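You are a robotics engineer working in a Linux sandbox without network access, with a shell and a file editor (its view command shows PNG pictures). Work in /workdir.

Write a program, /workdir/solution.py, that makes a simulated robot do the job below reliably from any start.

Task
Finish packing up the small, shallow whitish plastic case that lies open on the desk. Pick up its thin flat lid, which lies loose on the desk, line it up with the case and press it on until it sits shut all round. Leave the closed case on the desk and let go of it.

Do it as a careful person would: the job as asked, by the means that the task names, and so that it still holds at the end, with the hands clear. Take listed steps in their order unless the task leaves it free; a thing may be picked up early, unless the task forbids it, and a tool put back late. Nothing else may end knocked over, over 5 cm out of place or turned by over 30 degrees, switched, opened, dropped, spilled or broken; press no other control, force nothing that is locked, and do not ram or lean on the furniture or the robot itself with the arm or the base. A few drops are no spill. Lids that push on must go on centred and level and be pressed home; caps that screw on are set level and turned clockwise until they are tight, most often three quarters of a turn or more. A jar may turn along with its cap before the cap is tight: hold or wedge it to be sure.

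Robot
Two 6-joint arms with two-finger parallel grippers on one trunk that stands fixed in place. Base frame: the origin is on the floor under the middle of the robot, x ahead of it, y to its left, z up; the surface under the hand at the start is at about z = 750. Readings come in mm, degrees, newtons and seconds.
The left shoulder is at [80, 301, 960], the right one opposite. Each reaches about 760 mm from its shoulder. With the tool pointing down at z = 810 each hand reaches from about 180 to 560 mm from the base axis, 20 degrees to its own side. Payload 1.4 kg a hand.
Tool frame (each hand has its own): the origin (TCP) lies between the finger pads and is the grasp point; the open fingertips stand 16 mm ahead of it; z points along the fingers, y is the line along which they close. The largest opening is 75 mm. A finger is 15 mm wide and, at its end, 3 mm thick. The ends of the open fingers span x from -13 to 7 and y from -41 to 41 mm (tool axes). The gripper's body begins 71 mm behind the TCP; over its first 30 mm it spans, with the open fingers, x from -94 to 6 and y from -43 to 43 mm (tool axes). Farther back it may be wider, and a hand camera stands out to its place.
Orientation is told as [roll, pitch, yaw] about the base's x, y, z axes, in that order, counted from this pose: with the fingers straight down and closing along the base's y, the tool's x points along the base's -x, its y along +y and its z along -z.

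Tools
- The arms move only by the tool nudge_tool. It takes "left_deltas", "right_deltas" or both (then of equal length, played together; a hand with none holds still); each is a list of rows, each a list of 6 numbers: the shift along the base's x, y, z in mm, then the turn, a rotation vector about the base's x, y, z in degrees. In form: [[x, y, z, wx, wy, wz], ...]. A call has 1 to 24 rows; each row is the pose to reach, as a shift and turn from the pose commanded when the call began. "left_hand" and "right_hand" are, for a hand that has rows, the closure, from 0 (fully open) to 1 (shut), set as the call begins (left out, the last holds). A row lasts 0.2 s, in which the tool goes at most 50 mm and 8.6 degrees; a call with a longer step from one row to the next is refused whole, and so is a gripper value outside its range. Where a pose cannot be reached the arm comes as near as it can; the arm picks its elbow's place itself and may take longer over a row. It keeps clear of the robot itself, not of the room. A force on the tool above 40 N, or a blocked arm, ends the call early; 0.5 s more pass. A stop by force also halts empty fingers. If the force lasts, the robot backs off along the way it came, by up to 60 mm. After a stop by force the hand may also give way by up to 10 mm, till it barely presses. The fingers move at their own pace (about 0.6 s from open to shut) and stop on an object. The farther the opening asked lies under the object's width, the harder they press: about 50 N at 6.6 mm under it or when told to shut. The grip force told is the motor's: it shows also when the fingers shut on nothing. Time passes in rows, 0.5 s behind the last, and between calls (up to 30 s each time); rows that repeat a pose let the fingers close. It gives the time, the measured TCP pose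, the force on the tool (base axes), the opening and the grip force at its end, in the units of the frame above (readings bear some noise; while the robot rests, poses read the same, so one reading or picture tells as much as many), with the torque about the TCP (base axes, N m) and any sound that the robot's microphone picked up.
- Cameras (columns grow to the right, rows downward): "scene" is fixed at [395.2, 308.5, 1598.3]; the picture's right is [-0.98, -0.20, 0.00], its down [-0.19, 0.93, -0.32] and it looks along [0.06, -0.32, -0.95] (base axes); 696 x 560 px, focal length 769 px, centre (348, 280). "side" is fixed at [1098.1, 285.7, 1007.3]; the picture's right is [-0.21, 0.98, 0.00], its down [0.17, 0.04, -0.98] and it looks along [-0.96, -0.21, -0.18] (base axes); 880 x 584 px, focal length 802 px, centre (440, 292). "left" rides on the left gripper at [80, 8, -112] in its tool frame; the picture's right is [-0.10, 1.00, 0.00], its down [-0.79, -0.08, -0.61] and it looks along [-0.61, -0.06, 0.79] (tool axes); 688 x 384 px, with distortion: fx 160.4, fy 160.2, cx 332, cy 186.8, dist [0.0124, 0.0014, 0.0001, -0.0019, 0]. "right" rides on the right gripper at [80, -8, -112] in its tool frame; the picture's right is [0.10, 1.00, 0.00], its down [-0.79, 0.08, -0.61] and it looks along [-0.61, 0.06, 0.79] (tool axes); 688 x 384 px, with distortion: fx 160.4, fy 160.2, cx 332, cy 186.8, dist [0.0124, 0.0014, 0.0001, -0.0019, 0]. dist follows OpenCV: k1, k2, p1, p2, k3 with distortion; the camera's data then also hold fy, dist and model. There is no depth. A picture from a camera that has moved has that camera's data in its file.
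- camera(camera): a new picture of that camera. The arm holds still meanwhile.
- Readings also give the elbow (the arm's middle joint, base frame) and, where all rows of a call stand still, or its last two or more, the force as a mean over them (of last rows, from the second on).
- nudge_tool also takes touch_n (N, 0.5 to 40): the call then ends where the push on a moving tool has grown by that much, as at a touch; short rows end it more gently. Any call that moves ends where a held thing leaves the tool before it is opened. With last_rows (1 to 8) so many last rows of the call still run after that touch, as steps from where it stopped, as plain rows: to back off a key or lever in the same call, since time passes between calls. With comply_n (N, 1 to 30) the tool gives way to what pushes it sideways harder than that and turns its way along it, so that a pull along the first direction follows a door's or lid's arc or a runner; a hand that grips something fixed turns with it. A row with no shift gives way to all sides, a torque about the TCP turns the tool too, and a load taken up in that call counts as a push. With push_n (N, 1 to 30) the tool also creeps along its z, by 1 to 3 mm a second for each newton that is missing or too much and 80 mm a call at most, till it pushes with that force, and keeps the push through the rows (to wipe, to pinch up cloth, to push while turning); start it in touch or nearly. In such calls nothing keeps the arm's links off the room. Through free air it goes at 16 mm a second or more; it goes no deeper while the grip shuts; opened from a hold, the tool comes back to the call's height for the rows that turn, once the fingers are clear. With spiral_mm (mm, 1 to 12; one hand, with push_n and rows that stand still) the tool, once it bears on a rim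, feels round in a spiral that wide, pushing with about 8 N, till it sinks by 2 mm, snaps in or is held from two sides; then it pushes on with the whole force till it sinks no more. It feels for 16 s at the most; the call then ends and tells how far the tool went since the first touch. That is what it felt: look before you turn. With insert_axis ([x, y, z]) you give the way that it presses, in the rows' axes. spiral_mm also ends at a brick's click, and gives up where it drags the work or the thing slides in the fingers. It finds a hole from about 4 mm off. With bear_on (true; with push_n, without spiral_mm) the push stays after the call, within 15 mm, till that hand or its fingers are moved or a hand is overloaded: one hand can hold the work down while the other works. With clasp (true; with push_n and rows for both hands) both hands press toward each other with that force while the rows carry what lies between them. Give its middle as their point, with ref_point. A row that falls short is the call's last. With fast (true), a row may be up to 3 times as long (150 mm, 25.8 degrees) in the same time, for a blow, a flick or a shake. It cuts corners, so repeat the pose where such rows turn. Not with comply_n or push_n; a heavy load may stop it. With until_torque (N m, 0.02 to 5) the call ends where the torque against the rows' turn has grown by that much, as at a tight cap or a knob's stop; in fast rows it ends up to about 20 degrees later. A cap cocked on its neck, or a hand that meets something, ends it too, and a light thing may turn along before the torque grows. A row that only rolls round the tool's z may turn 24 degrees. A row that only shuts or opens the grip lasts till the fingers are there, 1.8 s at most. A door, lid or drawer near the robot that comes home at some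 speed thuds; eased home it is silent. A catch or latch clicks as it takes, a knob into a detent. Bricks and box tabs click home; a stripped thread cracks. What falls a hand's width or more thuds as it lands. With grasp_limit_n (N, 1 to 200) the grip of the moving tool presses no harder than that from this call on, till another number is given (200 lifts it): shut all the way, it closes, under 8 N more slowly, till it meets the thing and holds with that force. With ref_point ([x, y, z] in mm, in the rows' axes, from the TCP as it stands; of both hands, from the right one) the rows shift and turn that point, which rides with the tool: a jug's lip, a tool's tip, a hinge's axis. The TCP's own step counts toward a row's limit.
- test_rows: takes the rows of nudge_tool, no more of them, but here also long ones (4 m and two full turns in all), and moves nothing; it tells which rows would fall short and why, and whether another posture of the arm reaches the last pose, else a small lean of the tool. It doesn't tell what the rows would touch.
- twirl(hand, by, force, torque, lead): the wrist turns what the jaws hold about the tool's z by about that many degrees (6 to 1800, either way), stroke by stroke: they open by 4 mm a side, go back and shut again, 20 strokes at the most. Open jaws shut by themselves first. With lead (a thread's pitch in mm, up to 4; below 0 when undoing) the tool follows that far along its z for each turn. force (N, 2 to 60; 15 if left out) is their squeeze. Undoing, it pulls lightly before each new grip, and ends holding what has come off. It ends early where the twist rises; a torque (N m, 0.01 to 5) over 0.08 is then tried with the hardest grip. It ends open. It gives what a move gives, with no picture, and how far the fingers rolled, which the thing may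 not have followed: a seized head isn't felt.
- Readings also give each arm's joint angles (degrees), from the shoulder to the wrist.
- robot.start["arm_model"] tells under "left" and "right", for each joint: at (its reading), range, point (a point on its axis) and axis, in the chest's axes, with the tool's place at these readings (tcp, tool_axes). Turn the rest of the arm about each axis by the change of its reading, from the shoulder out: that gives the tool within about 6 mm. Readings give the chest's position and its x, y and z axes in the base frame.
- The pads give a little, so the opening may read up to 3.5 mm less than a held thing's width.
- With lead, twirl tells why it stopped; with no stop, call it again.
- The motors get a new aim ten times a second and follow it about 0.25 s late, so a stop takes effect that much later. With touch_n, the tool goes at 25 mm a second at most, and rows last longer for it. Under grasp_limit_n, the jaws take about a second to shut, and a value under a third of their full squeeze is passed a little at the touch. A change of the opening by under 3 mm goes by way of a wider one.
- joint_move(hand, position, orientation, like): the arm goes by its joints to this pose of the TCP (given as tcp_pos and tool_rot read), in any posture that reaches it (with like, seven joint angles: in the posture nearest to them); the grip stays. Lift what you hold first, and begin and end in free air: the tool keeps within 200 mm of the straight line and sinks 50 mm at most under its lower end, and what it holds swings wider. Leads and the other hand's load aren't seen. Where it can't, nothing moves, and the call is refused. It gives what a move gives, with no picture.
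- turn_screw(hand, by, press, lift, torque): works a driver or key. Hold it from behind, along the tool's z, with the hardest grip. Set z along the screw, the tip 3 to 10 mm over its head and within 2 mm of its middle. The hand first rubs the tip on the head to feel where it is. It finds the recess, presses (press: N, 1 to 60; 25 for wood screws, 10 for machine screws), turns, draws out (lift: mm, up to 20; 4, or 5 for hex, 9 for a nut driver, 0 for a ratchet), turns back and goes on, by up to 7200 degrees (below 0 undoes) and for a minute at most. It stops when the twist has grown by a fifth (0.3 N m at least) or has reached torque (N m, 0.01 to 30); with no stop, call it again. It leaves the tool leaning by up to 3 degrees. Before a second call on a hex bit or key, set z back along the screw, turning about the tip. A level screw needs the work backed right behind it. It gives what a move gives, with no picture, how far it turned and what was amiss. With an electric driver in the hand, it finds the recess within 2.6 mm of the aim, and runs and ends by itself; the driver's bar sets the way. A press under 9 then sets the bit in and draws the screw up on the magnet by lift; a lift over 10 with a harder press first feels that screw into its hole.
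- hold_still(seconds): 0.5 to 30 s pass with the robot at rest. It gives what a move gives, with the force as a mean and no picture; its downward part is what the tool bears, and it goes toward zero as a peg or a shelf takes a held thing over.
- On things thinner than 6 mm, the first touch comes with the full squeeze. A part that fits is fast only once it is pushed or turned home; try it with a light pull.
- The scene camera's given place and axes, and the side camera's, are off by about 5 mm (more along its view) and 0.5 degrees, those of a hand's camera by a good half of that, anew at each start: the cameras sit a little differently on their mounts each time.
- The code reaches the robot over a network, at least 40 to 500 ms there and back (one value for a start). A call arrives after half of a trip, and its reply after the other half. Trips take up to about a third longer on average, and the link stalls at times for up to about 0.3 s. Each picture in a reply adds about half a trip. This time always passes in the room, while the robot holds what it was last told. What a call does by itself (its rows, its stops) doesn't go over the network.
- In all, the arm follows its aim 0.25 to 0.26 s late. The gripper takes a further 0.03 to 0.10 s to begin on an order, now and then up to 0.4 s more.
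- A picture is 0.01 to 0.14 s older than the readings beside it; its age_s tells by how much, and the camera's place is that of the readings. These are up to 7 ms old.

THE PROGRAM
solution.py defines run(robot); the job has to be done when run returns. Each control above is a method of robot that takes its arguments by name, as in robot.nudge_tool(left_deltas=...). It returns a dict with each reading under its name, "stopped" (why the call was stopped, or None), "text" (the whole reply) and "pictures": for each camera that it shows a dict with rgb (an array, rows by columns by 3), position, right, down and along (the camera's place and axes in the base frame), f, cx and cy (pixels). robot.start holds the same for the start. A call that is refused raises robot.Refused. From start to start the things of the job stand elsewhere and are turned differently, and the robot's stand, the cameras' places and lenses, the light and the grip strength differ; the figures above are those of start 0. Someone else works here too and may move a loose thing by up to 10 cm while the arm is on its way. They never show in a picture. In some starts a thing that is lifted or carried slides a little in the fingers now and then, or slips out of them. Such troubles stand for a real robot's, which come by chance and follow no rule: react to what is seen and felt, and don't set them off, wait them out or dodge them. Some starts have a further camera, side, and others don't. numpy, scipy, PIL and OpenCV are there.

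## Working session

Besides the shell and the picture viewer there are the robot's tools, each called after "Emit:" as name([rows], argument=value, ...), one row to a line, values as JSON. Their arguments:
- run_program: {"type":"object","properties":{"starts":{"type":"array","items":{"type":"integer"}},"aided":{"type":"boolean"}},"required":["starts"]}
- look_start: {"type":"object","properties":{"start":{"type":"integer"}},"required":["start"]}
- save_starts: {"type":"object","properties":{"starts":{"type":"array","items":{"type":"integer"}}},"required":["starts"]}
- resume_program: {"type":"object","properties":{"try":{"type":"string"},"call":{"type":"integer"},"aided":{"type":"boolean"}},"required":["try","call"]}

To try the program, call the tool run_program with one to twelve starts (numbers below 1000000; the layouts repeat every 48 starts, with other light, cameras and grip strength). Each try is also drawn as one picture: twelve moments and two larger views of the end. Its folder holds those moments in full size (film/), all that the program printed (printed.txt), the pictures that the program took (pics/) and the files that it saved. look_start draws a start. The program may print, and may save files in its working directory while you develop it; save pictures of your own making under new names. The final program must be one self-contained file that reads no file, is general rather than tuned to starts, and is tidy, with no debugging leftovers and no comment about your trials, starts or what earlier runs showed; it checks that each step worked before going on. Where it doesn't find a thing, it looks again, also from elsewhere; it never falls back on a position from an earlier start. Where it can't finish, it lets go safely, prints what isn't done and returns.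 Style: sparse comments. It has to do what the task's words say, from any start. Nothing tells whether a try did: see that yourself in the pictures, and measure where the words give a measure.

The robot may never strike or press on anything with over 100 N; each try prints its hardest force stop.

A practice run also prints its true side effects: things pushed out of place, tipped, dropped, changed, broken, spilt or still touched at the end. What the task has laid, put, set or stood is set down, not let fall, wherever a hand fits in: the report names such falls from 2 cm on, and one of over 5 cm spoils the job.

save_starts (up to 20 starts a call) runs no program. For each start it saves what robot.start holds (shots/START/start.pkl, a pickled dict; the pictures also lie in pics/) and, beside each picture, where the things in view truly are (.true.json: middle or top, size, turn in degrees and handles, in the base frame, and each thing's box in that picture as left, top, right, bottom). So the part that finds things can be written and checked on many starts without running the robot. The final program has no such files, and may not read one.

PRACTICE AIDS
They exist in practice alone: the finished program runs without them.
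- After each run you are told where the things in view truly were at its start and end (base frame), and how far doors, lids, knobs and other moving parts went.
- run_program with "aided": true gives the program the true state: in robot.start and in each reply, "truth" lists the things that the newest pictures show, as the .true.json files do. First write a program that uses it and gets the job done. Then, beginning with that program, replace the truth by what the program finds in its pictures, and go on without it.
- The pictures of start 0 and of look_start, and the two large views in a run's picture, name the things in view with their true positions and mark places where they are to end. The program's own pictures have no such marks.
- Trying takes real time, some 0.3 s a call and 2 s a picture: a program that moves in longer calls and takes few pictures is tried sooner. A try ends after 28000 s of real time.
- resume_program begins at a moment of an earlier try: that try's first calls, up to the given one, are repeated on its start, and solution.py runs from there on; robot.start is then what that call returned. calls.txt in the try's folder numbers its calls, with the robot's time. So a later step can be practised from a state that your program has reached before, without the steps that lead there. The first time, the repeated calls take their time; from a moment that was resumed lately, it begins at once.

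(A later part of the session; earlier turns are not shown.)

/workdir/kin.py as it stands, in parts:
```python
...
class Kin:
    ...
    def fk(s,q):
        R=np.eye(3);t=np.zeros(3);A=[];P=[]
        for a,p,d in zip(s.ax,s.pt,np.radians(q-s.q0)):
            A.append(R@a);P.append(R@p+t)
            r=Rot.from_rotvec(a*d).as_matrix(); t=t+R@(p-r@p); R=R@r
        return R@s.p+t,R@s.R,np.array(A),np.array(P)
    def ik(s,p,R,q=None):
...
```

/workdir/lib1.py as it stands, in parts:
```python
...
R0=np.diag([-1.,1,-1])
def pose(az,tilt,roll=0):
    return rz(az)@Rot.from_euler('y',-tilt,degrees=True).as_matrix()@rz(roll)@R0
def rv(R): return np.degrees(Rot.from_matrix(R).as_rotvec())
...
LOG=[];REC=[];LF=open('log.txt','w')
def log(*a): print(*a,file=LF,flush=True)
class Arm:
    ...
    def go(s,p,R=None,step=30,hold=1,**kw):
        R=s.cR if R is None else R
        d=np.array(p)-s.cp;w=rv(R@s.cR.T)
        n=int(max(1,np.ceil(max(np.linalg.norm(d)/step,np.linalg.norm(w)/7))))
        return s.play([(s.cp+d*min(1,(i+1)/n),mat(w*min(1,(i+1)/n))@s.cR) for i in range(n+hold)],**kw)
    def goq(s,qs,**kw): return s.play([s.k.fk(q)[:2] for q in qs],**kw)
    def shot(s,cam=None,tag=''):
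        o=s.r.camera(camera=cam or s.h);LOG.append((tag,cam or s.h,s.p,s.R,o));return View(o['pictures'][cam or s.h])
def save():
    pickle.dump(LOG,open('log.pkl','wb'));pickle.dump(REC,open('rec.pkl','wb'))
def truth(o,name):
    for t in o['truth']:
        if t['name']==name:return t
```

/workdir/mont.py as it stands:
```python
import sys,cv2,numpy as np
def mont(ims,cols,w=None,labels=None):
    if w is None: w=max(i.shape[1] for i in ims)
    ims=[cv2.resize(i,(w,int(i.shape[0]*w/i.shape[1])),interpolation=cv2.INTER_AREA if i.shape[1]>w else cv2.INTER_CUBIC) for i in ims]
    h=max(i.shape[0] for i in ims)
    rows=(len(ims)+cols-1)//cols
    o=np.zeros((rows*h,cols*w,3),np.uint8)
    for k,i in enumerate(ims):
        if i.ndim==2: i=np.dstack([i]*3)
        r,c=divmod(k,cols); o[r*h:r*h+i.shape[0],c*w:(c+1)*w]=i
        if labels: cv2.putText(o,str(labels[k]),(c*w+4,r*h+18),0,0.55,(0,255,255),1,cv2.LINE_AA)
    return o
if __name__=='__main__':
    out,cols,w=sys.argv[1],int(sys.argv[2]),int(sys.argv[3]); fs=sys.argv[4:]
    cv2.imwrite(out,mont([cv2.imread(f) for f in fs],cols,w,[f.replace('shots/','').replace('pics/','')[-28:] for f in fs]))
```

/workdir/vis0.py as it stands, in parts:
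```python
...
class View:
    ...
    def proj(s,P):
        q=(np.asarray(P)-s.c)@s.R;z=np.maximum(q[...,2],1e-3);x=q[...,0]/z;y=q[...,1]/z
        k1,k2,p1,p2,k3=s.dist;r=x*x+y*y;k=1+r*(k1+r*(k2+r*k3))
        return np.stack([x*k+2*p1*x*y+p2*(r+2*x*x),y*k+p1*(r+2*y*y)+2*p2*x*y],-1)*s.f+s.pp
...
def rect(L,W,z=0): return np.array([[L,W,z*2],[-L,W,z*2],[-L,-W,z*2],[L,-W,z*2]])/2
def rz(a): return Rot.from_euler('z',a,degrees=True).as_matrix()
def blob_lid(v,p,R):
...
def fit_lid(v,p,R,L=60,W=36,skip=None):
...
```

View /workdir/v/c.png

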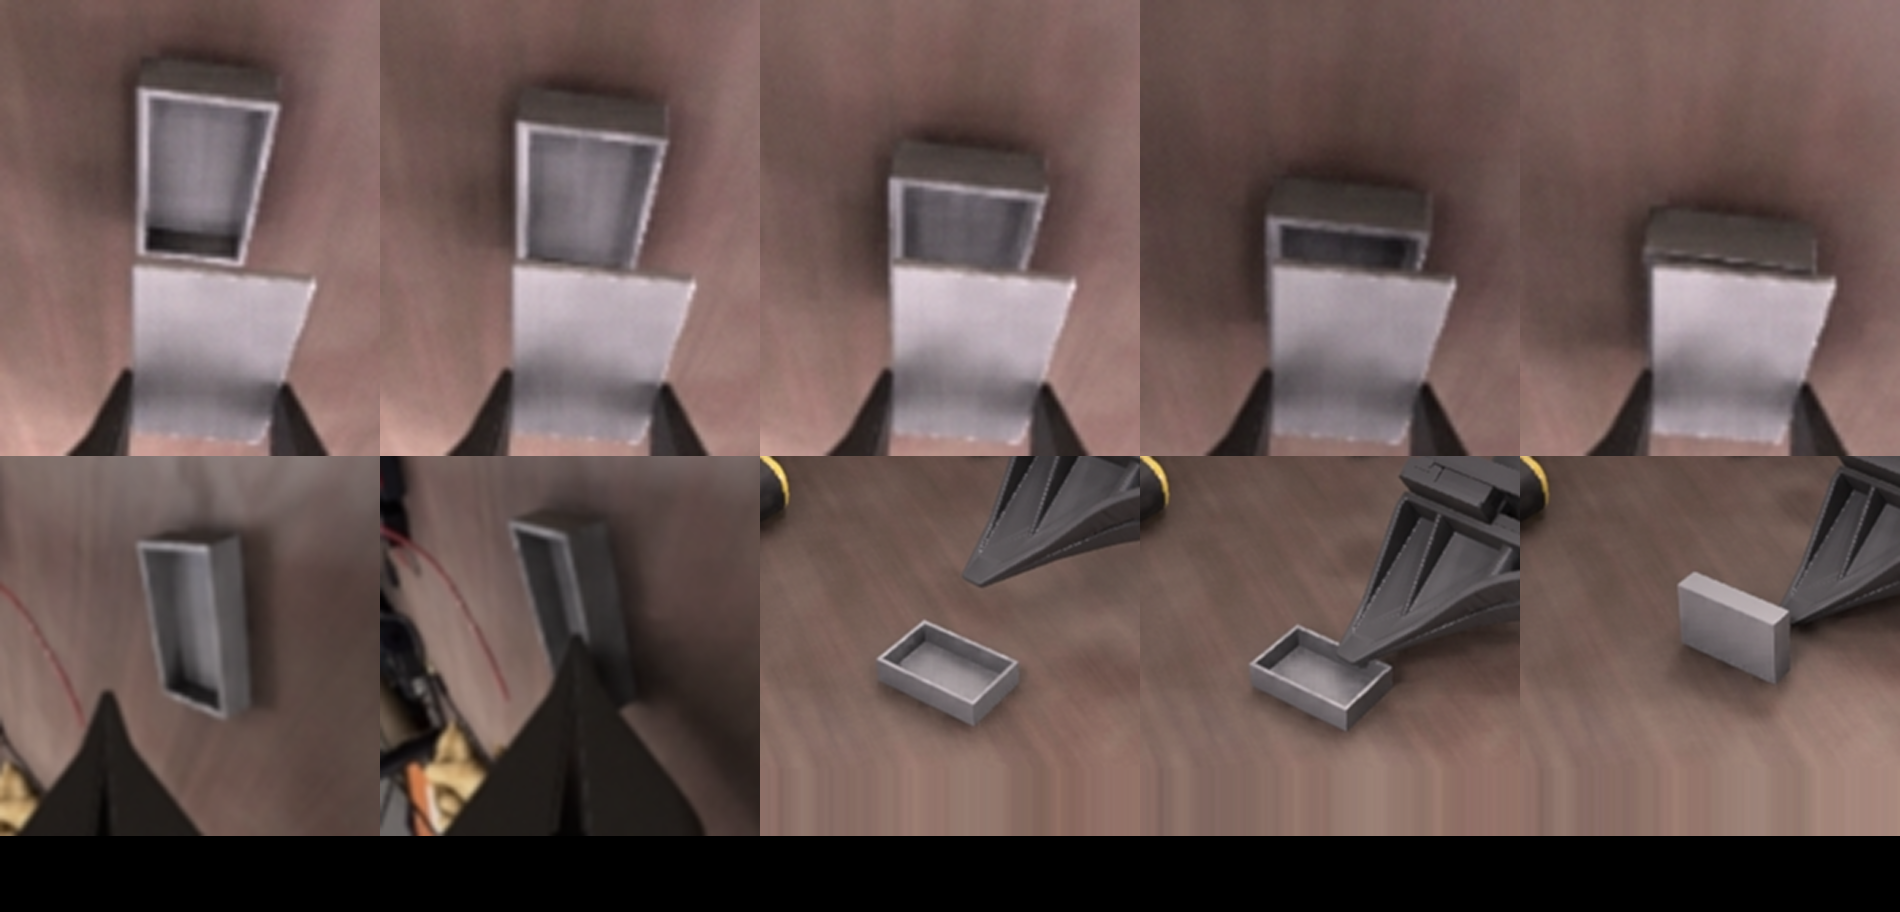

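```bash
cd /workdir; cat >> vis0.py <<'E'
from scipy.special import ndtr
def rim_points(L=56,W=34,wall=2,step=5):
    P=[];N=[]
    for n,half,run in (([0,1,0],W/2,L/2),([0,-1,0],W/2,L/2),([1,0,0],L/2,W/2),([-1,0,0],L/2,W/2)):
        n=np.array(n,float);t=np.cross([0,0,1],n);k=int(2*(run-wall-1.5)//step)
        for s in (np.arange(k)-(k-1)/2)*step: P.append(n*(half-wall/2)+t*s);N.append(n)
    return np.array(P),np.array(N)
def normals(v,P,N,p,R):
    T=np.cross([0,0,1],N);u=v.proj(P@R.T+p);tt=v.proj((P+T)@R.T+p)-u
    n=np.c_[tt[:,1],-tt[:,0]];n/=np.linalg.norm(n,axis=1)[:,None]
    w=((v.proj((P+N)@R.T+p)-u)*n).sum(1)
    return u,tt,n*np.sign(w)[:,None],np.abs(w)
def fit_case(v,p,R,hide=None,L=56,W=34,wall=2,prior=None,sig=.8,ranges=(5,3,2,1,1),dbg=None):
    P0,N0=rim_points(L,W,wall);p0,R0=p,R
    for rng in ranges:
        P,N=P0,N0
        u,tt,n,w=normals(v,P,N,p,R)
        if hide is not None:
            k=np.array([min(-cv2.pointPolygonTest(h.astype(np.float32),tuple(map(float,x)),True) for h in hide)>3 for x in u])
            P,N,u,tt,n,w=P[k],N[k],u[k],tt[k],n[k],w[k]
        s=np.arange(-rng-3,rng+3.01,.1);al=np.linspace(-2,2,5)
        q=u[:,None,None]+s[None,:,None,None]*n[:,None,None]+al[None,None,:,None]*tt[:,None,None]
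        I=map_coordinates(v.g,[q[...,1],q[...,0]],order=3,mode='nearest').mean(2)
        Wn=np.lib.stride_tricks.sliding_window_view(I,61,axis=1);d=np.arange(-30,31)*.1
        off=[];amp=[]
        for i in range(len(P)):
            a,b=ndtr((d+w[i]*wall/2)/sig),ndtr((d-w[i]*wall/2)/sig)
            B=np.c_[1-a,a-b,b];c=Wn[i]@np.linalg.pinv(B).T;sse=((Wn[i]-c@B.T)**2).mean(1)
            r=a-b-(a-b).mean();k=(Wn[i]@r).argmax();lo=max(0,k-10);k=lo+sse[lo:k+11].argmin()
            off.append(s[k+30]);amp.append(c[k,1]-max(c[k,0],c[k,2]))
        m=u+np.array(off)[:,None]*n;wt=np.clip(np.array(amp)/20,0,1)
        def res(x):
            RR=Rot.from_rotvec(x[3:]).as_matrix()@R
            e=((v.proj(P@RR.T+p+x[:3])-m)*n).sum(1)*wt
            if prior is None:return e
            return np.r_[e,.2*(p+x[:3]-p0)/prior[:3],.2*np.degrees(Rot.from_matrix(RR@R0.T).as_rotvec())/prior[3:]]
        r=least_squares(res,np.zeros(6),loss='soft_l1',f_scale=.3,x_scale=[1,1,1,.03,.03,.03])
        p=p+r.x[:3];R=Rot.from_rotvec(r.x[3:]).as_matrix()@R
    if dbg is not None: dbg.append((m,wt))
    return p,R,np.std(r.fun[:len(P)])
def find_case(v,p,R,rad=25):
    P,N=rim_points();best=[]
    g=cv2.GaussianBlur(v.g,(0,0),.7)
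    xs=np.arange(-rad,rad+.1,1.);O=np.stack(np.meshgrid(xs,xs,[0.]),-1).reshape(-1,1,3)
    for yaw in range(-9,10,3):
        RR=R@rz(yaw)
        def S(k):
            u=v.proj((P+k*N)@RR.T+p+O).astype(np.float32);return cv2.remap(g,u[...,0],u[...,1],cv2.INTER_LINEAR)
        sc=np.tanh((S(0)-np.maximum(S(3),S(-3)))/15).mean(1);k=sc.argmax();best.append((sc[k],p+O[k,0],RR))
    return max(best,key=lambda b:b[0])
E
python3 - <<'E'
import pickle
from vis0 import *
np.set_printoptions(precision=2,suppress=True,linewidth=150)
L=pickle.load(open('runs/008_start11/log.pkl','rb'))
R=rz(45);p=np.array([547,-62,762.])
for i in (6,7,8,9):
    tag,cam,tp,tR,o=L[i];v=View(o['pictures'][cam])
    lp,lR,e=fit_lid(v,tp+tR@[5,0,16]+rz(45)@[-3,2.7,4],rz(45))
    if i==6: sc,p,R=find_case(v,p,R);print(sc)
    for sig in (.6,.9):
        a,b,e2=fit_case(v,p,R,hide=[v.proj(rect(62,37)@lR.T+lp)],sig=sig,prior=None if i<7 else np.array([3,3,1,.3,.3,.5]))
        print(tag,a,np.degrees(Rot.from_matrix(b@rz(-45)).as_rotvec()),round(e2,2),'lid in case',b.T@(lp-a),np.degrees(Rot.from_matrix(b.T@lR).as_rotvec()),tR.T@(lp-tp))
    p,R=a,b
E
cat > e6.py <<'E'
TIP=np.array([5,0,16.])
def run(robot):
    case=truth(robot.start,'small plastic case')
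    lid=truth(robot.start,'plastic case lid')
    a=Arm(robot,'right');G=pose(0,25)
    lp=np.r_[lid['centre'][:2],755.];lR=rz(45)
    def goto(h,off=0,**kw):
        R=lR@G;a.go(lp+lR@[0,0,h]-R@TIP+off,R,**kw)
    goto(80);goto(30,grip=0);v=a.shot();lp,lR,e=fit_lid(v,blob_lid(v,lp,lR),lR)
    R=lR@G;q,_=a.k.ik(lp+lR@[0,0,25]-R@TIP,R,a.q)
    rng=np.random.default_rng(0);out=[]
    for mode,(D,n) in enumerate([([1.2,-3,2.5,-2.5,2,2],1),([1.2,-3,2.5,-2.5,2,2],3),([1.2,-3,2.5,-2.5,2,2],8),([1.2,-3,-2.5,2.5,2,2],3),([1.2,-3,-2.5,2.5,2,2],8)]):
      D=np.array(D);E=[]
      for rep in range(6):
        qq=q+rng.normal(0,.2,6)
        a.goq([qq+D*.5]+[qq+D]*3+[qq+D*(1-(i+1)/n) for i in range(n)]+[qq]*2,tag=f'm{mode}',fast=True)
        v=a.shot();p1,R1,e=fit_lid(v,blob_lid(v,lp,lR),lR)
        E.append(np.r_[a.q-qq,lR.T@(a.p-a.cp),lR.T@(a.p-a.cp-p1+lp)])
      log('MODE',mode,np.mean(E,0),'\nMODE sd',np.std(E,0))
    lp=np.r_[case['centre'][:2],762.];lR=rz(case['yaw'])
    goto(60);goto(40);v=a.shot();_,lp,lR=find_case(v,lp,lR);lp,lR,e=fit_case(v,lp,lR);log(lp,rv(lR),e)
    goto(10);goto(-22,step=6,hold=2);a.go(a.cp,hold=6,grip=1,grasp_limit_n=12);a.shot()
    goto(15,step=6);lp=lp+[20,90,0];lR=rz(20)@lR;goto(15,step=15);goto(-22,step=6,hold=2);a.go(a.cp,hold=3,grip=.3);goto(60,step=10);a.shot()
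    save()
E
cat lib1.py e6.py > solution.py
```

```text
0.86367357
h55 [549.14 -55.19 761.07] [-0.79 -2.78 -2.46] 0.1 lid in case [-2.76  3.33 61.42] [11.58 -6.06  1.32] [ 8.31  1.99 12.91]
h55 [549.21 -55.15 761.18] [-0.42 -3.06 -2.39] 0.09 lid in case [-2.34  3.44 61.33] [11.51 -5.6   1.23] [ 8.31  1.99 12.91]
h35 [548.92 -55.13 761.88] [-0.41 -3.06 -2.4 ] 0.06 lid in case [ 1.48  3.27 45.64] [ 0.59 -5.45  0.59] [ 6.72  2.38 13.02]
h35 [548.88 -55.18 761.93] [-0.41 -3.05 -2.29] 0.05 lid in case [ 1.54  3.28 45.59] [ 0.57 -5.45  0.48] [ 6.72  2.38 13.02]
h20 [548.71 -53.72 761.71] [-0.38 -3.01 -2.26] 0.31 lid in case [-1.25  3.23 30.34] [ 0.53 -4.05  0.83] [ 7.    2.7  12.48]
h20 [548.6  -53.98 762.06] [-0.41 -3.01 -2.23] 0.22 lid in case [-1.    3.35 29.99] [ 0.56 -4.07  0.8 ] [ 7.    2.7  12.48]
h8 [548.23 -53.21 761.92] [-0.42 -3.04 -2.15] 0.03 lid in case [-0.74  2.65 18.04] [ 0.64 -4.19  0.66] [ 6.88  2.67 12.8 ]
h8 [548.13 -53.38 762.07] [-0.41 -3.02 -2.22] 0.0 lid in case [-0.56  2.72 17.88] [ 0.62 -4.19  0.72] [ 6.88  2.67 12.8 ]
```

Emit:
run_program(starts=[11], aided=true)

```text
start 11: the program ran to its end; ended at 125 s after 76 calls; force stops 0; side effects: none; picture: runs/009_start11/film.png
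truly, at the start (base frame, mm): small plastic case middle [547.0, -62.0, 756.0], turned 45.0 degrees; plastic case lid middle [474.0, -49.0, 752.0], turned -135.0 degrees; pen middle [573.0, -219.0, 755.0], turned -65.0 degrees; stubby screwdriver middle [629.0, -148.0, 766.0], turned -25.0 degrees
truly, at the end (base frame, mm): small plastic case middle [622.0, -22.0, 756.0], turned 47.0 degrees; plastic case lid middle [474.0, -49.0, 752.0], turned -135.0 degrees; stubby screwdriver middle [629.0, -148.0, 766.0], turned -25.0 degrees; pen middle [573.0, -219.0, 755.0], turned -65.0 degrees; space key middle [796.0, -164.0, 775.0], slid to -0.0 (shut 0.0, open 4.0); right alt key middle [752.0, -220.0, 775.0], slid to -0.0 (shut 0.0, open 4.0); function key middle [738.0, -239.0, 775.0], slid to -0.0 (shut 0.0, open 4.0); left alt key middle [840.0, -108.0, 775.0], slid to -0.0 (shut 0.0, open 4.0); menu key middle [723.0, -258.0, 775.0], slid to -0.0 (shut 0.0, open 4.0); n key middle [801.0, -189.0, 775.0], slid to -0.0 (shut 0.0, open 4.0); m key middle [789.0, -204.0, 775.0], slid to -0.0 (shut 0.0, open 4.0); b key middle [813.0, -174.0, 775.0], slid to -0.0 (shut 0.0, open 4.0); comma key middle [778.0, -219.0, 775.0], slid to -0.0 (shut 0.0, open 4.0); v key middle [824.0, -159.0, 775.0], slid to -0.0 (shut 0.0, open 4.0); system key middle [855.0, -89.0, 775.0], slid to -0.0 (shut 0.0, open 4.0); full stop key middle [766.0, -234.0, 775.0], slid to -0.0 (shut 0.0, open 4.0)
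truly, parts that move: menu key slides from 0 (shut) to 4 (open) mm: -0 at the start, -0 to -0 on the way, -0 at the end; right control key slides from 0 (shut) to 4 (open) mm: -0 at the start, -0 to -0 on the way, -0 at the end; function key slides from 0 (shut) to 4 (open) mm: -0 at the start, -0 to -0 on the way, -0 at the end; right alt key slides from 0 (shut) to 4 (open) mm: -0 at the start, -0 to -0 on the way, -0 at the end; right shift key slides from 0 (shut) to 4 (open) mm: -0 at the start, -0 to -0 on the way, -0 at the end; slash key slides from 0 (shut) to 4 (open) mm: -0 at the start, -0 to -0 on the way, -0 at the end; space key slides from 0 (shut) to 4 (open) mm: -0 at the start, -0 to -0 on the way, -0 at the end; full stop key slides from 0 (shut) to 4 (open) mm: -0 at the start, -0 to -0 on the way, -0 at the end
```

```bash
cd /workdir; grep MODE runs/009_start11/log.txt; tail -n 11 runs/009_start11/log.txt
```

```text
MODE 0 [ 0.27 -0.88  0.28 -0.1   0.22  0.32  1.46  1.4   5.98  1.37  1.66  5.44] 
MODE sd [0.11 0.27 0.52 0.25 0.15 0.08 1.59 0.6  0.74 1.66 0.59 0.71]
MODE 1 [ 0.25 -0.85  0.57 -0.45  0.37  0.41  0.92  0.98  4.62  0.76  1.11  4.05] 
MODE sd [0.07 0.09 0.15 0.22 0.09 0.1  0.28 0.41 0.67 0.37 0.48 0.54]
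MODE 2 [ 0.2  -0.89  0.8  -0.6   0.37  0.42  0.14  0.79  3.95  0.11  0.95  3.26] 
MODE sd [0.07 0.2  0.23 0.14 0.15 0.15 0.78 0.39 1.43 0.82 0.47 1.48]
MODE 3 [ 0.2  -0.9   0.05 -0.08  0.28  0.38  2.63  0.41  7.17  2.43  0.44  6.67] 
MODE sd [0.09 0.26 0.25 0.12 0.15 0.19 0.75 0.61 1.18 0.93 0.61 1.21]
MODE 4 [ 0.14 -0.83 -0.13  0.03  0.19  0.19  2.99 -0.07  7.41  2.86  0.05  6.86] 
MODE sd [0.06 0.13 0.14 0.18 0.06 0.08 0.54 0.69 0.94 0.59 0.7  0.92]
 t 102.5 p [545.4 -65.  842.1] err [-0.  -1.4  3.5] dq [-0.07 -1.21  1.59 -1.1   0.22 -0.04] F [-6.6 -1.8 -0.4] op 74.9 0.0  
 t 103.5 p [546.4 -64.4 824.6] err [ 1.  -0.8  6. ] dq [-0.06 -1.13  0.92 -0.59  0.19 -0.03] F [-2.5 -1.   0.6] op 74.9 0.0  
[547.67 -55.43 762.08] [-1.78  0.35 43.45] 0.07336534973214771
 t 105.4 p [547.2 -59.2 792.3] err [ 1.3 -3.   3.6] dq [-0.45 -0.76  0.7  -0.33 -0.38 -0.24] F [-7.6 -3.8  1.5] op 74.9 0.1  
 t 107.6 p [549.6 -56.5 767.4] err [ 3.5  0.6 10.7] dq [-0.18 -0.78 -0.89  1.05 -0.28 -0.06] F [-1.35 -1.39  3.36] op 74.9 0.0  
 t 114.0 p [551.1 -55.6 767.4] err [ 5.   1.5 10.7] dq [-0.22 -0.79 -0.75  0.44 -0.43 -0.03] F [-1.09 -0.73  2.26] op 0.2 0.1  
 t 116.4 p [542.5 -58.2 781.8] err [ -3.4  -2.2 -11.9] dq [-0.15  1.04  0.58 -0.54 -0.34 -0.15] F [ 0.3 -0.7 -2.9] op 0.2 0.1  
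 t 118.2 p [562.2   5.2 801.3] err [ -4.  -28.2   7.6] dq [-1.83 -1.09  0.    0.25  1.92  3.96] F [-3.8 -2.6  1.9] op 0.2 0.0  
 t 120.7 p [563.1   7.  768.2] err [ -3.7 -25.4  11.5] dq [-1.68 -1.39 -0.    1.01  1.7   3.97] F [7.52 4.17 3.17] op 0.2 0.4  
 t 123.0 p [565.9   4.6 771.2] err [ -0.9 -27.8  14.5] dq [-1.89 -1.69 -0.    0.96  2.16  3.93] F [-3.96 -2.39  0.31] op 52.6 0.1  
 t 125.0 p [556.1   3.5 803.1] err [ -9.4 -31.1 -35.6] dq [ -1.79   9.92 -13.67   6.31   1.88   3.43] F [-0.2 -0.2 -1.3] op 52.6 0.0  
```

```bash
cd /workdir; tail -n 12 runs/009_start11/calls.txt | cut -c1-250; python3 - <<'E'
import pickle,cv2,numpy as np,glob
from mont import mont
from vis0 import View
L=pickle.load(open('runs/009_start11/log.pkl','rb'))
ims=[View(L[i][4]['pictures']['right']).rgb[70:250,230:430,::-1] for i in (-3,-2,-1)]
fs=sorted(glob.glob('runs/009_start11/film/*'))[-3:];print(fs)
ims+=[cv2.imread(f)[130:330,330:550] for f in fs]
cv2.imwrite('v/c.png',mont(ims,6,320))
R=pickle.load(open('runs/009_start11/rec.pkl','rb'))
print(R[-6][3]['text'][-900:])
E
```

```text
65 103.5 s nudge_tool
66 103.6 s camera
67 105.4 s nudge_tool
68 107.6 s nudge_tool
69 114.0 s nudge_tool
70 114.1 s camera
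71 116.4 s nudge_tool
72 118.2 s nudge_tool
73 120.7 s nudge_tool
74 123.0 s nudge_tool
75 125.0 s nudge_tool
76 125.3 s camera
['runs/009_start11/film/09_108s.png', 'runs/009_start11/film/10_114s.png', 'runs/009_start11/film/11_125s.png']
time: 114.0
left_tcp_pos: [263.0, 74.9, 979.2]
left_tool_rot: [0.2, -0.3, -0.1]
left_force: [0.3, -0.3, 0.5]
left_mean force: [-0.06, 0.09, 0.04]
left_ft_torque: [0.02, 0.03, 0.03]
left_opening: 75.0
left_grip_force: 0.0
left_joint angles: [42.5, 13.5, 0.0, 89.6, 76.8, 90.3, 42.4]
left_elbow: [122.7, 245.0, 1216.6]
right_tcp_pos: [551.1, -55.6, 767.4]
right_tool_rot: [-1.6, -25.2, 44.1]
right_force: [-0.8, -0.7, 2.9]
right_mean force: [-1.09, -0.73, 2.26]
right_ft_torque: [-0.01, 0.06, 0.04]
right_opening: 0.2
right_grip_force: 0.1
right_joint angles: [25.9, 60.5, 0.0, 63.2, 31.7, 83.9, -16.5]
right_elbow: [282.4, -191.9, 1090.8]
right joints allow a turn about the tool's z of: [140.0, -100.0]
chest position: [-0.2, -0.2, 960.1]
chest axes: [[1.0, 0.0, 0.0], [0.0, 1.0, 0.0], [0.0, 0.0, 1.0]]
```

View /workdir/v/c.png

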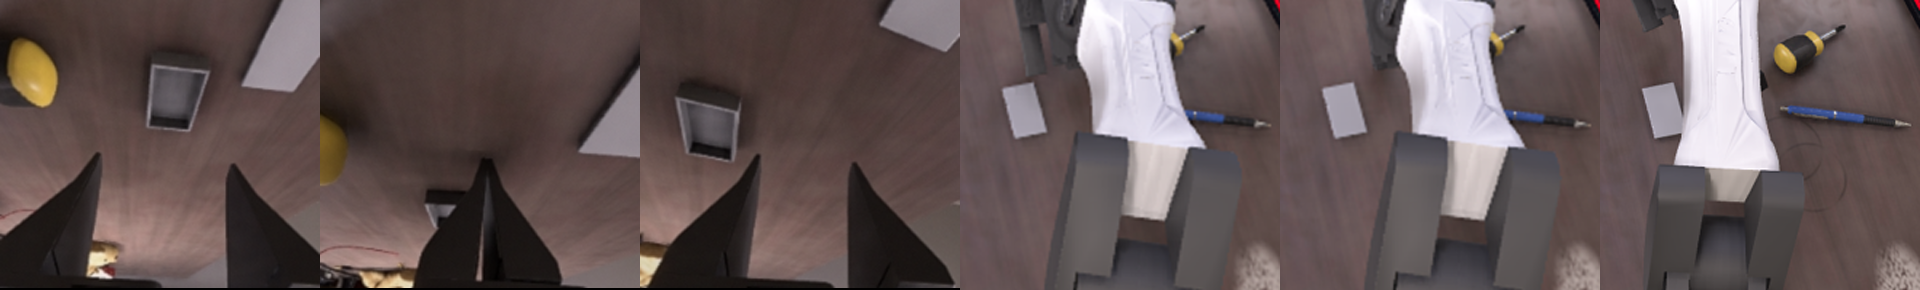

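```bash
cd /workdir
cat > e7.py <<'E'
TIP=np.array([5,0,16.])
def run(robot):
    case=truth(robot.start,'small plastic case')
    a=Arm(robot,'right' if case['centre'][1]<0 else 'left');G=pose(0,25)
    def goto(h,off=0,**kw):
        R=lR@G;a.go(lp+lR@[0,0,h]-R@TIP+off,R,**kw)
    def see():
        v=a.shot();log('   ',truth(LOG[-1][-1],'small plastic case'));return v
    az=np.degrees(np.arctan2(case['centre'][1]-a.k.pt[0][1],case['centre'][0]-60))
    yaw=az+(case['yaw']-az+90)%180-90
    lp=np.r_[case['centre'][:2],762.];lR=rz(yaw)
    goto(100);goto(40,grip=0);v=see();_,lp,lR=find_case(v,lp,lR);lp,lR,e=fit_case(v,lp,lR);log(lp,rv(lR),e)
    goto(10);see();goto(-22,step=6,hold=2);see();a.go(a.cp,hold=0,grip=1,grasp_limit_n=12);see();a.go(a.cp,hold=0);see()
    goto(15,step=6);see();lp=lp+([-20,-60,0] if a.h=='right' else [-40,-70,0]);lR=rz(-35)@lR;goto(15,step=15);see();goto(-22,step=6,hold=2);a.go(a.cp,hold=3,grip=.3);goto(60,step=10);see()
    save()
E
cat lib1.py e7.py > solution.py
```

```text
(no output)
```

Emit:
run_program(starts=[11,6], aided=true)

```text
start 11: the program ran to its end; ended at 25 s after 19 calls; force stops 0; side effects: none; picture: runs/010_start11/film.png
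truly, at the start (base frame, mm): small plastic case middle [547.0, -62.0, 756.0], turned 45.0 degrees; plastic case lid middle [474.0, -49.0, 752.0], turned -135.0 degrees; pen middle [573.0, -219.0, 755.0], turned -65.0 degrees; stubby screwdriver middle [629.0, -148.0, 766.0], turned -25.0 degrees
truly, at the end (base frame, mm): small plastic case middle [524.0, -117.0, 756.0], turned 10.0 degrees; plastic case lid middle [474.0, -49.0, 752.0], turned -135.0 degrees; stubby screwdriver middle [629.0, -148.0, 766.0], turned -25.0 degrees; pen middle [573.0, -219.0, 755.0], turned -65.0 degrees; right control key middle [709.0, -276.0, 775.0], slid to -0.0 (shut 0.0, open 4.0); menu key middle [723.0, -258.0, 775.0], slid to -0.0 (shut 0.0, open 4.0); function key middle [738.0, -239.0, 775.0], slid to -0.0 (shut 0.0, open 4.0); right alt key middle [752.0, -220.0, 775.0], slid to -0.0 (shut 0.0, open 4.0); right shift key middle [732.0, -277.0, 776.0], slid to -0.0 (shut 0.0, open 4.0); slash key middle [754.0, -249.0, 775.0], slid to -0.0 (shut 0.0, open 4.0); full stop key middle [766.0, -234.0, 775.0], slid to -0.0 (shut 0.0, open 4.0); comma key middle [778.0, -219.0, 775.0], slid to -0.0 (shut 0.0, open 4.0); space key middle [796.0, -164.0, 775.0], slid to -0.0 (shut 0.0, open 4.0); m key middle [789.0, -204.0, 775.0], slid to -0.0 (shut 0.0, open 4.0); enter key middle [744.0, -292.0, 776.0], slid to -0.0 (shut 0.0, open 4.0); quote key middle [763.0, -268.0, 776.0], slid to -0.0 (shut 0.0, open 4.0)
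truly, parts that move: right alt key slides from 0 (shut) to 4 (open) mm: -0 at the start, -0 to -0 on the way, -0 at the end; function key slides from 0 (shut) to 4 (open) mm: -0 at the start, -0 to -0 on the way, -0 at the end; menu key slides from 0 (shut) to 4 (open) mm: -0 at the start, -0 to -0 on the way, -0 at the end; right control key slides from 0 (shut) to 4 (open) mm: -0 at the start, -0 to -0 on the way, -0 at the end; space key slides from 0 (shut) to 4 (open) mm: -0 at the start, -0 to -0 on the way, -0 at the end; full stop key slides from 0 (shut) to 4 (open) mm: -0 at the start, -0 to -0 on the way, -0 at the end; slash key slides from 0 (shut) to 4 (open) mm: -0 at the start, -0 to -0 on the way, -0 at the end; comma key slides from 0 (shut) to 4 (open) mm: -0 at the start, -0 to -0 on the way, -0 at the end

start 6: the program ran to its end; ended at 27 s after 19 calls; force stops 0; side effects: card box was pushed out of place; picture: runs/010_start6/film.png
truly, at the start (base frame, mm): small plastic case middle [589.0, 171.0, 756.0], turned 151.0 degrees; plastic case lid middle [474.0, -49.0, 752.0], turned -135.0 degrees; pen middle [573.0, -219.0, 755.0], turned -65.0 degrees; stubby screwdriver middle [629.0, -148.0, 766.0], turned -25.0 degrees
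truly, at the end (base frame, mm): small plastic case middle [692.0, 226.0, 756.0], turned 158.0 degrees; plastic case lid middle [474.0, -49.0, 752.0], turned -135.0 degrees; jack plug middle [921.0, 129.0, 755.0], turned -136.0 degrees; stubby screwdriver middle [629.0, -148.0, 766.0], turned -25.0 degrees; pen middle [573.0, -219.0, 755.0], turned -65.0 degrees; left control key middle [869.0, -70.0, 775.0], slid to -0.0 (shut 0.0, open 4.0); red wire middle [902.0, -36.0, 762.0]; system key middle [855.0, -89.0, 775.0], slid to -0.0 (shut 0.0, open 4.0); left alt key middle [840.0, -108.0, 775.0], slid to -0.0 (shut 0.0, open 4.0); left shift key middle [879.0, -89.0, 776.0], slid to -0.0 (shut 0.0, open 4.0); small speaker middle [915.0, -50.0, 758.0], turned -149.0 degrees; z key middle [860.0, -114.0, 775.0], slid to -0.0 (shut 0.0, open 4.0); x key middle [848.0, -129.0, 775.0], slid to -0.0 (shut 0.0, open 4.0); space key middle [796.0, -164.0, 775.0], slid to -0.0 (shut 0.0, open 4.0); c key middle [836.0, -144.0, 775.0], slid to -0.0 (shut 0.0, open 4.0); caps lock key middle [897.0, -97.0, 776.0], slid to -0.0 (shut 0.0, open 4.0)
truly, parts that move: left control key slides from 0 (shut) to 4 (open) mm: -0 at the start, -0 to -0 on the way, -0 at the end; system key slides from 0 (shut) to 4 (open) mm: -0 at the start, -0 to -0 on the way, -0 at the end; left alt key slides from 0 (shut) to 4 (open) mm: -0 at the start, -0 to -0 on the way, -0 at the end; left shift key slides from 0 (shut) to 4 (open) mm: -0 at the start, -0 to -0 on the way, -0 at the end; z key slides from 0 (shut) to 4 (open) mm: -0 at the start, -0 to -0 on the way, -0 at the end; space key slides from 0 (shut) to 4 (open) mm: -0 at the start, -0 to -0 on the way, -0 at the end; x key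 slides from 0 (shut) to 4 (open) mm: -0 at the start, -0 to -0 on the way, -0 at the end; c key slides from 0 (shut) to 4 (open) mm: -0 at the start, -0 to -0 on the way, -0 at the end
```

```bash
cd /workdir; cat runs/010_start*/log.txt | sed -e "s/'name': 'small plastic case',//" -e "s/'size': \[56.0, 34.0, 12.0\],//" -e 's/dq \[[^]]*\]//'
```

```text
 t 3.1 p [543.  -64.3 882.9] err [-2.4 -0.7  4.3]  F [-8.3 -4.3 -1.4] op 74.9 0.1  
 t 4.3 p [548.1 -64.5 826.8] err [ 2.7 -0.9  8.2]  F [-0.3 -0.2  1.6] op 74.9 0.1  
    { 'centre': [547.0, -62.0, 756.0],  'yaw': 45.0, 'tilt': 0, 'foot_top_z': [750.0, 762.0]}
[547.96 -56.55 762.26] [-1.7   0.13 43.37] 0.0593323994288837
 t 6.2 p [547.5 -60.  795.8] err [ 1.4 -2.7  6.9]  F [-7.3 -3.6  2.4] op 74.9 0.1  
    { 'centre': [547.0, -62.0, 756.0],  'yaw': 45.0, 'tilt': 0, 'foot_top_z': [750.0, 762.0]}
 t 8.5 p [549.6 -56.5 767.5] err [ 3.2  1.7 10.6]  F [ 0.23 -1.18  3.64] op 74.9 0.0  
    { 'centre': [547.0, -62.0, 756.0],  'yaw': 45.0, 'tilt': 0, 'foot_top_z': [750.0, 762.0]}
 t 12.8 p [549.8 -55.9 767.4] err [ 3.4  2.3 10.5]  F [-1.64 -1.08  2.55] op 33.5 11.9  
    { 'centre': [549.0, -64.0, 756.0],  'yaw': 45.0, 'tilt': 0, 'foot_top_z': [750.0, 763.0]}
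 t 13.7 p [549.8 -55.8 767.4] err [ 3.4  2.4 10.5]  F [-1.65 -0.74  2.3 ] op 33.5 12.4  
    { 'centre': [549.0, -64.0, 756.0],  'yaw': 45.0, 'tilt': 0, 'foot_top_z': [750.0, 763.0]}
 t 16.0 p [543.9 -59.  785.1] err [-2.2 -1.8 -8.8]  F [ 2.5  0.1 -2.2] op 33.5 12.5  
    { 'centre': [542.0, -67.0, 773.0],  'yaw': 45.0, 'tilt': 2, 'foot_top_z': [766.0, 780.0]}
 t 17.9 p [ 522.3 -116.4  787.5] err [-3.7 -0.4 -6.4]  F [ 5.4  1.5 -1.4] op 33.6 11.9  
    { 'centre': [518.0, -120.0, 774.0],  'yaw': 10.0, 'tilt': 0, 'foot_top_z': [768.0, 780.0]}
 t 20.5 p [ 528.  -114.   769.5] err [ 2.3  3.  12.6]  F [-1.34 -0.08  4.04] op 33.6 12.4  
 t 22.1 p [ 527.3 -113.9  767.7] err [ 1.6  3.1 10.8]  F [-3.09 -0.96  3.34] op 52.5 0.1  
 t 24.7 p [ 523.1 -114.6  829.3] err [-3.3  0.2 -9.6]  F [-0.6 -1.  -2.7] op 52.5 0.1  
    { 'centre': [524.0, -117.0, 756.0],  'yaw': 10.0, 'tilt': 0, 'foot_top_z': [750.0, 762.0]}
 t 4.4 p [587.4 174.  882.7] err [0.4 1.9 4.1]  F [ 3.4 -0.5  0.9] op 75.0 0.1  
 t 5.5 p [589.7 172.6 823.8] err [2.7 0.5 5.2]  F [-4.5  0.4  0.2] op 75.0 0.1  
    { 'centre': [630.0, 210.0, 756.0],  'yaw': 148.0, 'tilt': 0, 'foot_top_z': [750.0, 762.0]}
[628.26 180.3  743.3 ] [-44.52 -32.35 -55.03] 0.04486849433460304
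 t 9.0 p [632.4 199.6 778.3] err [ 7.5 -2.9 20.5]  F [-6.2  0.   4.5] op 74.9 0.0  
    { 'centre': [683.0, 235.0, 756.0],  'yaw': 157.0, 'tilt': 0, 'foot_top_z': [750.0, 763.0]}
 t 11.3 p [644.  187.2 775.4] err [16.3 10.  37. ]  F [-8.78  2.4   8.71] op 74.7 0.1  
    { 'centre': [693.0, 229.0, 758.0],  'yaw': 158.0, 'tilt': 5, 'foot_top_z': [750.0, 766.0]}
 t 16.4 p [638.8 180.7 759.8] err [11.1  3.5 21.4]  F [-2.21  1.1   5.08] op 0.0 30.0  
    { 'centre': [692.0, 226.0, 756.0],  'yaw': 158.0, 'tilt': 0, 'foot_top_z': [750.0, 762.0]}
 t 17.3 p [638.8 180.7 759.7] err [11.1  3.5 21.3]  F [1.88 1.64 2.67] op 0.0 29.5  
    { 'centre': [692.0, 226.0, 756.0],  'yaw': 158.0, 'tilt': 0, 'foot_top_z': [750.0, 762.0]}
 t 19.6 p [624.6 201.6 760.6] err [ 0.1 -4.8 -0.2]  F [-4.8 -4.7  2.2] op 0.0 29.5  
    { 'centre': [692.0, 226.0, 756.0],  'yaw': 158.0, 'tilt': 0, 'foot_top_z': [750.0, 762.0]}
 t 20.6 p [619.7 191.7 762.3] err [19.6 57.8  1.5]  F [ 6.   1.5 -2.1] op 0.0 29.7  
    { 'centre': [692.0, 226.0, 756.0],  'yaw': 158.0, 'tilt': 0, 'foot_top_z': [750.0, 762.0]}
 t 23.3 p [618.6 182.  760.3] err [32.6 73.9 21.9]  F [6.78 6.91 1.71] op 0.0 29.4  
 t 25.2 p [607.  175.7 767. ] err [21.  67.6 28.6]  F [-1.71  4.79  5.56] op 52.1 0.2  
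 t 27.1 p [617.3 185.8 769.5] err [ -0.   20.5 -18.6]  F [-6.9 -1.1  3.8] op 52.5 0.0  
    { 'centre': [692.0, 226.0, 756.0],  'yaw': 158.0, 'tilt': 0, 'foot_top_z': [750.0, 762.0]}
```

```bash
cd /workdir
python3 - <<'E'
import pickle,glob,numpy as np
from kin import Kin
np.set_printoptions(precision=2,suppress=True,linewidth=150)
for run,s in (('006_start0',0),('008_start11',11),('008_start29',29)):
    st=pickle.load(open(f'shots/{s}/start.pkl','rb'))
    X=[];Y=[]
    for h,qc,q,o in pickle.load(open(f'runs/{run}/rec.pkl','rb')):
        k=Kin(st,h);p,R,A,P=k.fk(q)
        F=np.array(o[h+'_force']);T=np.array(o[h+'_ft_torque'])
        tau=np.cross(A,p-P)@F/1000+A@T
        X.append(np.radians(q-qc));Y.append(tau)
    X=np.array(X);Y=np.array(Y)
    print(run,np.array([np.polyfit(X[:,j],Y[:,j],1) for j in range(6)]).T)
E
```

```text
006_start0 [[60.08 71.72 32.72 17.42 -2.17 15.36]
 [-0.07  0.29  0.07  0.2  -0.01 -0.01]]
008_start11 [[49.53 56.99 68.5   7.48  4.93 11.93]
 [ 0.1   0.13 -0.35  0.22 -0.04  0.03]]
008_start29 [[-138.98   33.35   39.59   19.69  115.66   11.17]
 [  -0.05   -0.07   -0.37    0.21    0.2    -0.  ]]
```

```bash
cd /workdir; cat > ortho_t.py <<'E'
import pickle,numpy as np,cv2
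from vis0 import *
from mont import mont
ims=[]
xs=np.arange(200,900,2.);ys=np.arange(-350,400,2.)
G=np.stack(np.meshgrid(xs,ys,[750.]),-1)[:,:,0]
for s in (0,1,2,6,7,9,14,17,21,26,29,31):
    st=pickle.load(open(f'shots/{s}/start.pkl','rb'));v=View(st['pictures']['scene'])
    u=v.proj(G).astype(np.float32);o=cv2.remap(v.rgb,u[...,0],u[...,1],cv2.INTER_LINEAR)
    ims.append(o[::-1,:,::-1])
cv2.imwrite('v/c.png',mont(ims,6,300))
E
python3 ortho_t.py
```

```text
(no output)
```

View /workdir/v/c.png

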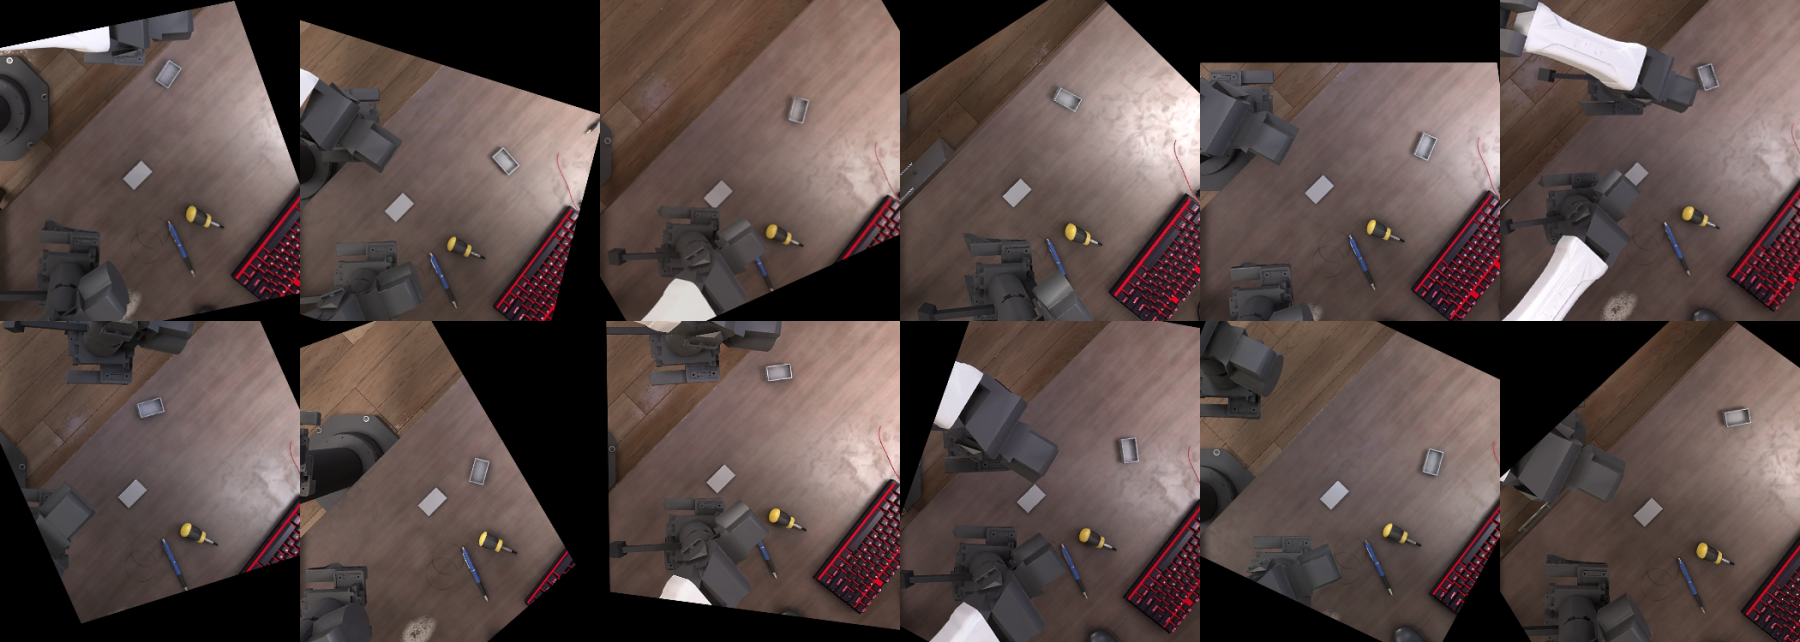

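```bash
cd /workdir; python3 - <<'E'
import pickle,glob,numpy as np
from kin import Kin
np.set_printoptions(precision=2,suppress=True,linewidth=150)
for run,s,sl in (('006_start0',0,slice(-9,None)),('008_start11',11,slice(-8,-2)),('010_start6',6,slice(2,11))):
    st=pickle.load(open(f'shots/{s}/start.pkl','rb'))
    for h,qc,q,o in pickle.load(open(f'runs/{run}/rec.pkl','rb'))[sl]:
        k=Kin(st,h);p,R,A,P=k.fk(q)
        F=np.array(o.get(h+'_mean force',o[h+'_force']));T=np.array(o[h+'_ft_torque'])
        tau=np.cross(A,p-P)@F/1000+A@T
        print(q-qc,tau,T,q[2].round())
E
```

```text
[-0.01 -0.84 -0.32  0.51 -0.01  0.24] [-0.09 -0.99 -0.25  0.25 -0.06  0.1 ] [ 0.02  0.15 -0.05] 68.0
[-0.01 -1.31 -0.56  1.22 -0.01  0.23] [-0.03 -1.08  0.57  1.03 -0.06  0.05] [0.04 0.06 0.03] 68.0
[-0.04 -1.84 -0.7   1.88  0.02  0.3 ] [ 0.14 -2.56 -0.71  0.46 -0.17  0.09] [0.06 0.13 0.  ] 68.0
[ 0.05 -2.85 -0.99  3.18  0.05  0.38] [-0.27 -2.64  1.04  2.15 -0.14  0.13] [0.17 0.13 0.06] 68.0
[-0.03 -4.5  -1.26  5.1  -0.35  0.4 ] [ 0.06 -5.37 -0.43  1.9  -0.22  0.14] [0.12 0.1  0.05] 68.0
[ 0.06 -6.28 -1.33  7.03 -0.29  0.47] [-0.   -7.37 -0.72  2.49 -0.14  0.18] [0.04 0.07 0.01] 68.0
[-0.09 -4.45 -1.35  5.24 -0.35  0.34] [ 0.05 -5.83 -1.58  1.04 -0.07  0.12] [-0.05  0.09 -0.03] 68.0
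[-0.09 -2.83 -1.06  3.23 -0.37  0.35] [-0.01 -4.12 -1.56  0.29 -0.02  0.06] [-0.02  0.03 -0.03] 68.0
[-0.13 -1.75 -0.82  1.92 -0.43  0.22] [-0.19 -2.42 -0.91  0.17  0.03  0.06] [ 0.01  0.02 -0.05] 68.0
[ 0.37 -1.54  0.07 -2.59 -0.48  0.42] [ 0.63 -1.07 -0.76 -0.32 -0.22  0.08] [ 0.06 -0.05 -0.04] 68.0
[-0.12 -1.94  0.76 -2.39 -0.76 -0.11] [ 0.27 -0.5   0.88  0.98 -0.18  0.11] [ 0.12 -0.06  0.  ] 67.0
[-0.05 -2.96 -0.61 -0.22 -0.74 -0.1 ] [-0.18 -2.59  0.28  1.39 -0.08  0.13] [0.01 0.16 0.  ] 66.0
[-0.07 -4.24 -1.36 -1.64 -0.84 -0.04] [-0.01 -4.39 -0.91  0.89 -0.15  0.11] [0.   0.15 0.02] 66.0
[ 0.04 -5.41 -1.82 -3.6  -0.93  0.08] [ 0.   -6.28 -2.44  0.06 -0.15  0.09] [-0.01  0.14  0.  ] 65.0
[-0.05 -0.92 -0.46 -4.01 -0.69 -0.01] [ 0.02 -1.43 -1.49 -0.94 -0.05  0.  ] [ 0.14 -0.17 -0.04] 66.0
[ 0.24 -1.62 -0.5  -0.84 -0.9   0.47] [ 0.59 -1.35  0.24  0.5  -1.03  0.26] [ 0.06 -0.03  0.03] 58.0
[-1.14 -2.97 -0.47 -2.03 -1.92 -0.44] [-0.54 -3.32 -0.53  0.27 -1.43  0.31] [ 0.21 -0.06  0.13] 59.0
[-0.4  -1.63 -0.4  -1.76 -0.77  0.26] [-0.44 -2.34 -0.91 -0.11 -0.59  0.16] [0.05 0.03 0.07] 59.0
[-0.41 -1.52 -0.62 -1.5  -0.87  0.13] [-1.23 -1.82 -1.25 -0.41  0.12 -0.02] [0.03 0.05 0.06] 58.0
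[ 0.4   0.55 -0.61 -0.37 -0.82 -0.46] [ 2.97 -0.27  0.63  0.46 -1.14  0.23] [-0.23 -0.16  0.16] 58.0
[ -7.35   1.25   0.   -30.42  -4.3   48.97] [-1.56  0.03 -0.5  -0.77  0.82 -0.16] [0.16 0.14 0.07] 23.0
[ -9.27 -11.17  23.91 -57.15  -4.05  50.68] [-4.71 -2.34 -2.23 -1.08  0.76 -0.3 ] [-0.02  0.01  0.05] 49.0
[ -9.16 -10.81  23.5  -54.48  -7.9   50.81] [-2.43 -2.59 -1.08  0.05 -0.64  0.14] [-0.05  0.02  0.02] 49.0
[ -3.95   4.01  -0.   -29.62  -7.31  53.35] [ 1.41 -0.69  0.3   0.97 -1.    0.34] [-0.11 -0.02 -0.01] 22.0
```

```bash
cd /workdir
cat > crops.py <<'E'
import json,cv2,numpy as np,sys
from mont import mont
cam=sys.argv[1]
ims=[];lab=[]
for s in range(38):
    im=cv2.imread(f'shots/{s}/pics/000_{cam}.png')
    for t in json.load(open(f'shots/{s}/pics/000_{cam}.true.json'))['things']:
        if t['name']=='small plastic case':
            b=t['box']; cx,cy=(b[0]+b[2])//2,(b[1]+b[3])//2; r=38
            c=cv2.getRectSubPix(im,(2*r,2*r),(cx,cy)); ims.append(c); lab.append(f'{s}')
cv2.imwrite('v/c.png',mont(ims,10,170,lab))
E
python3 crops.py scene
```

```text
(no output)
```

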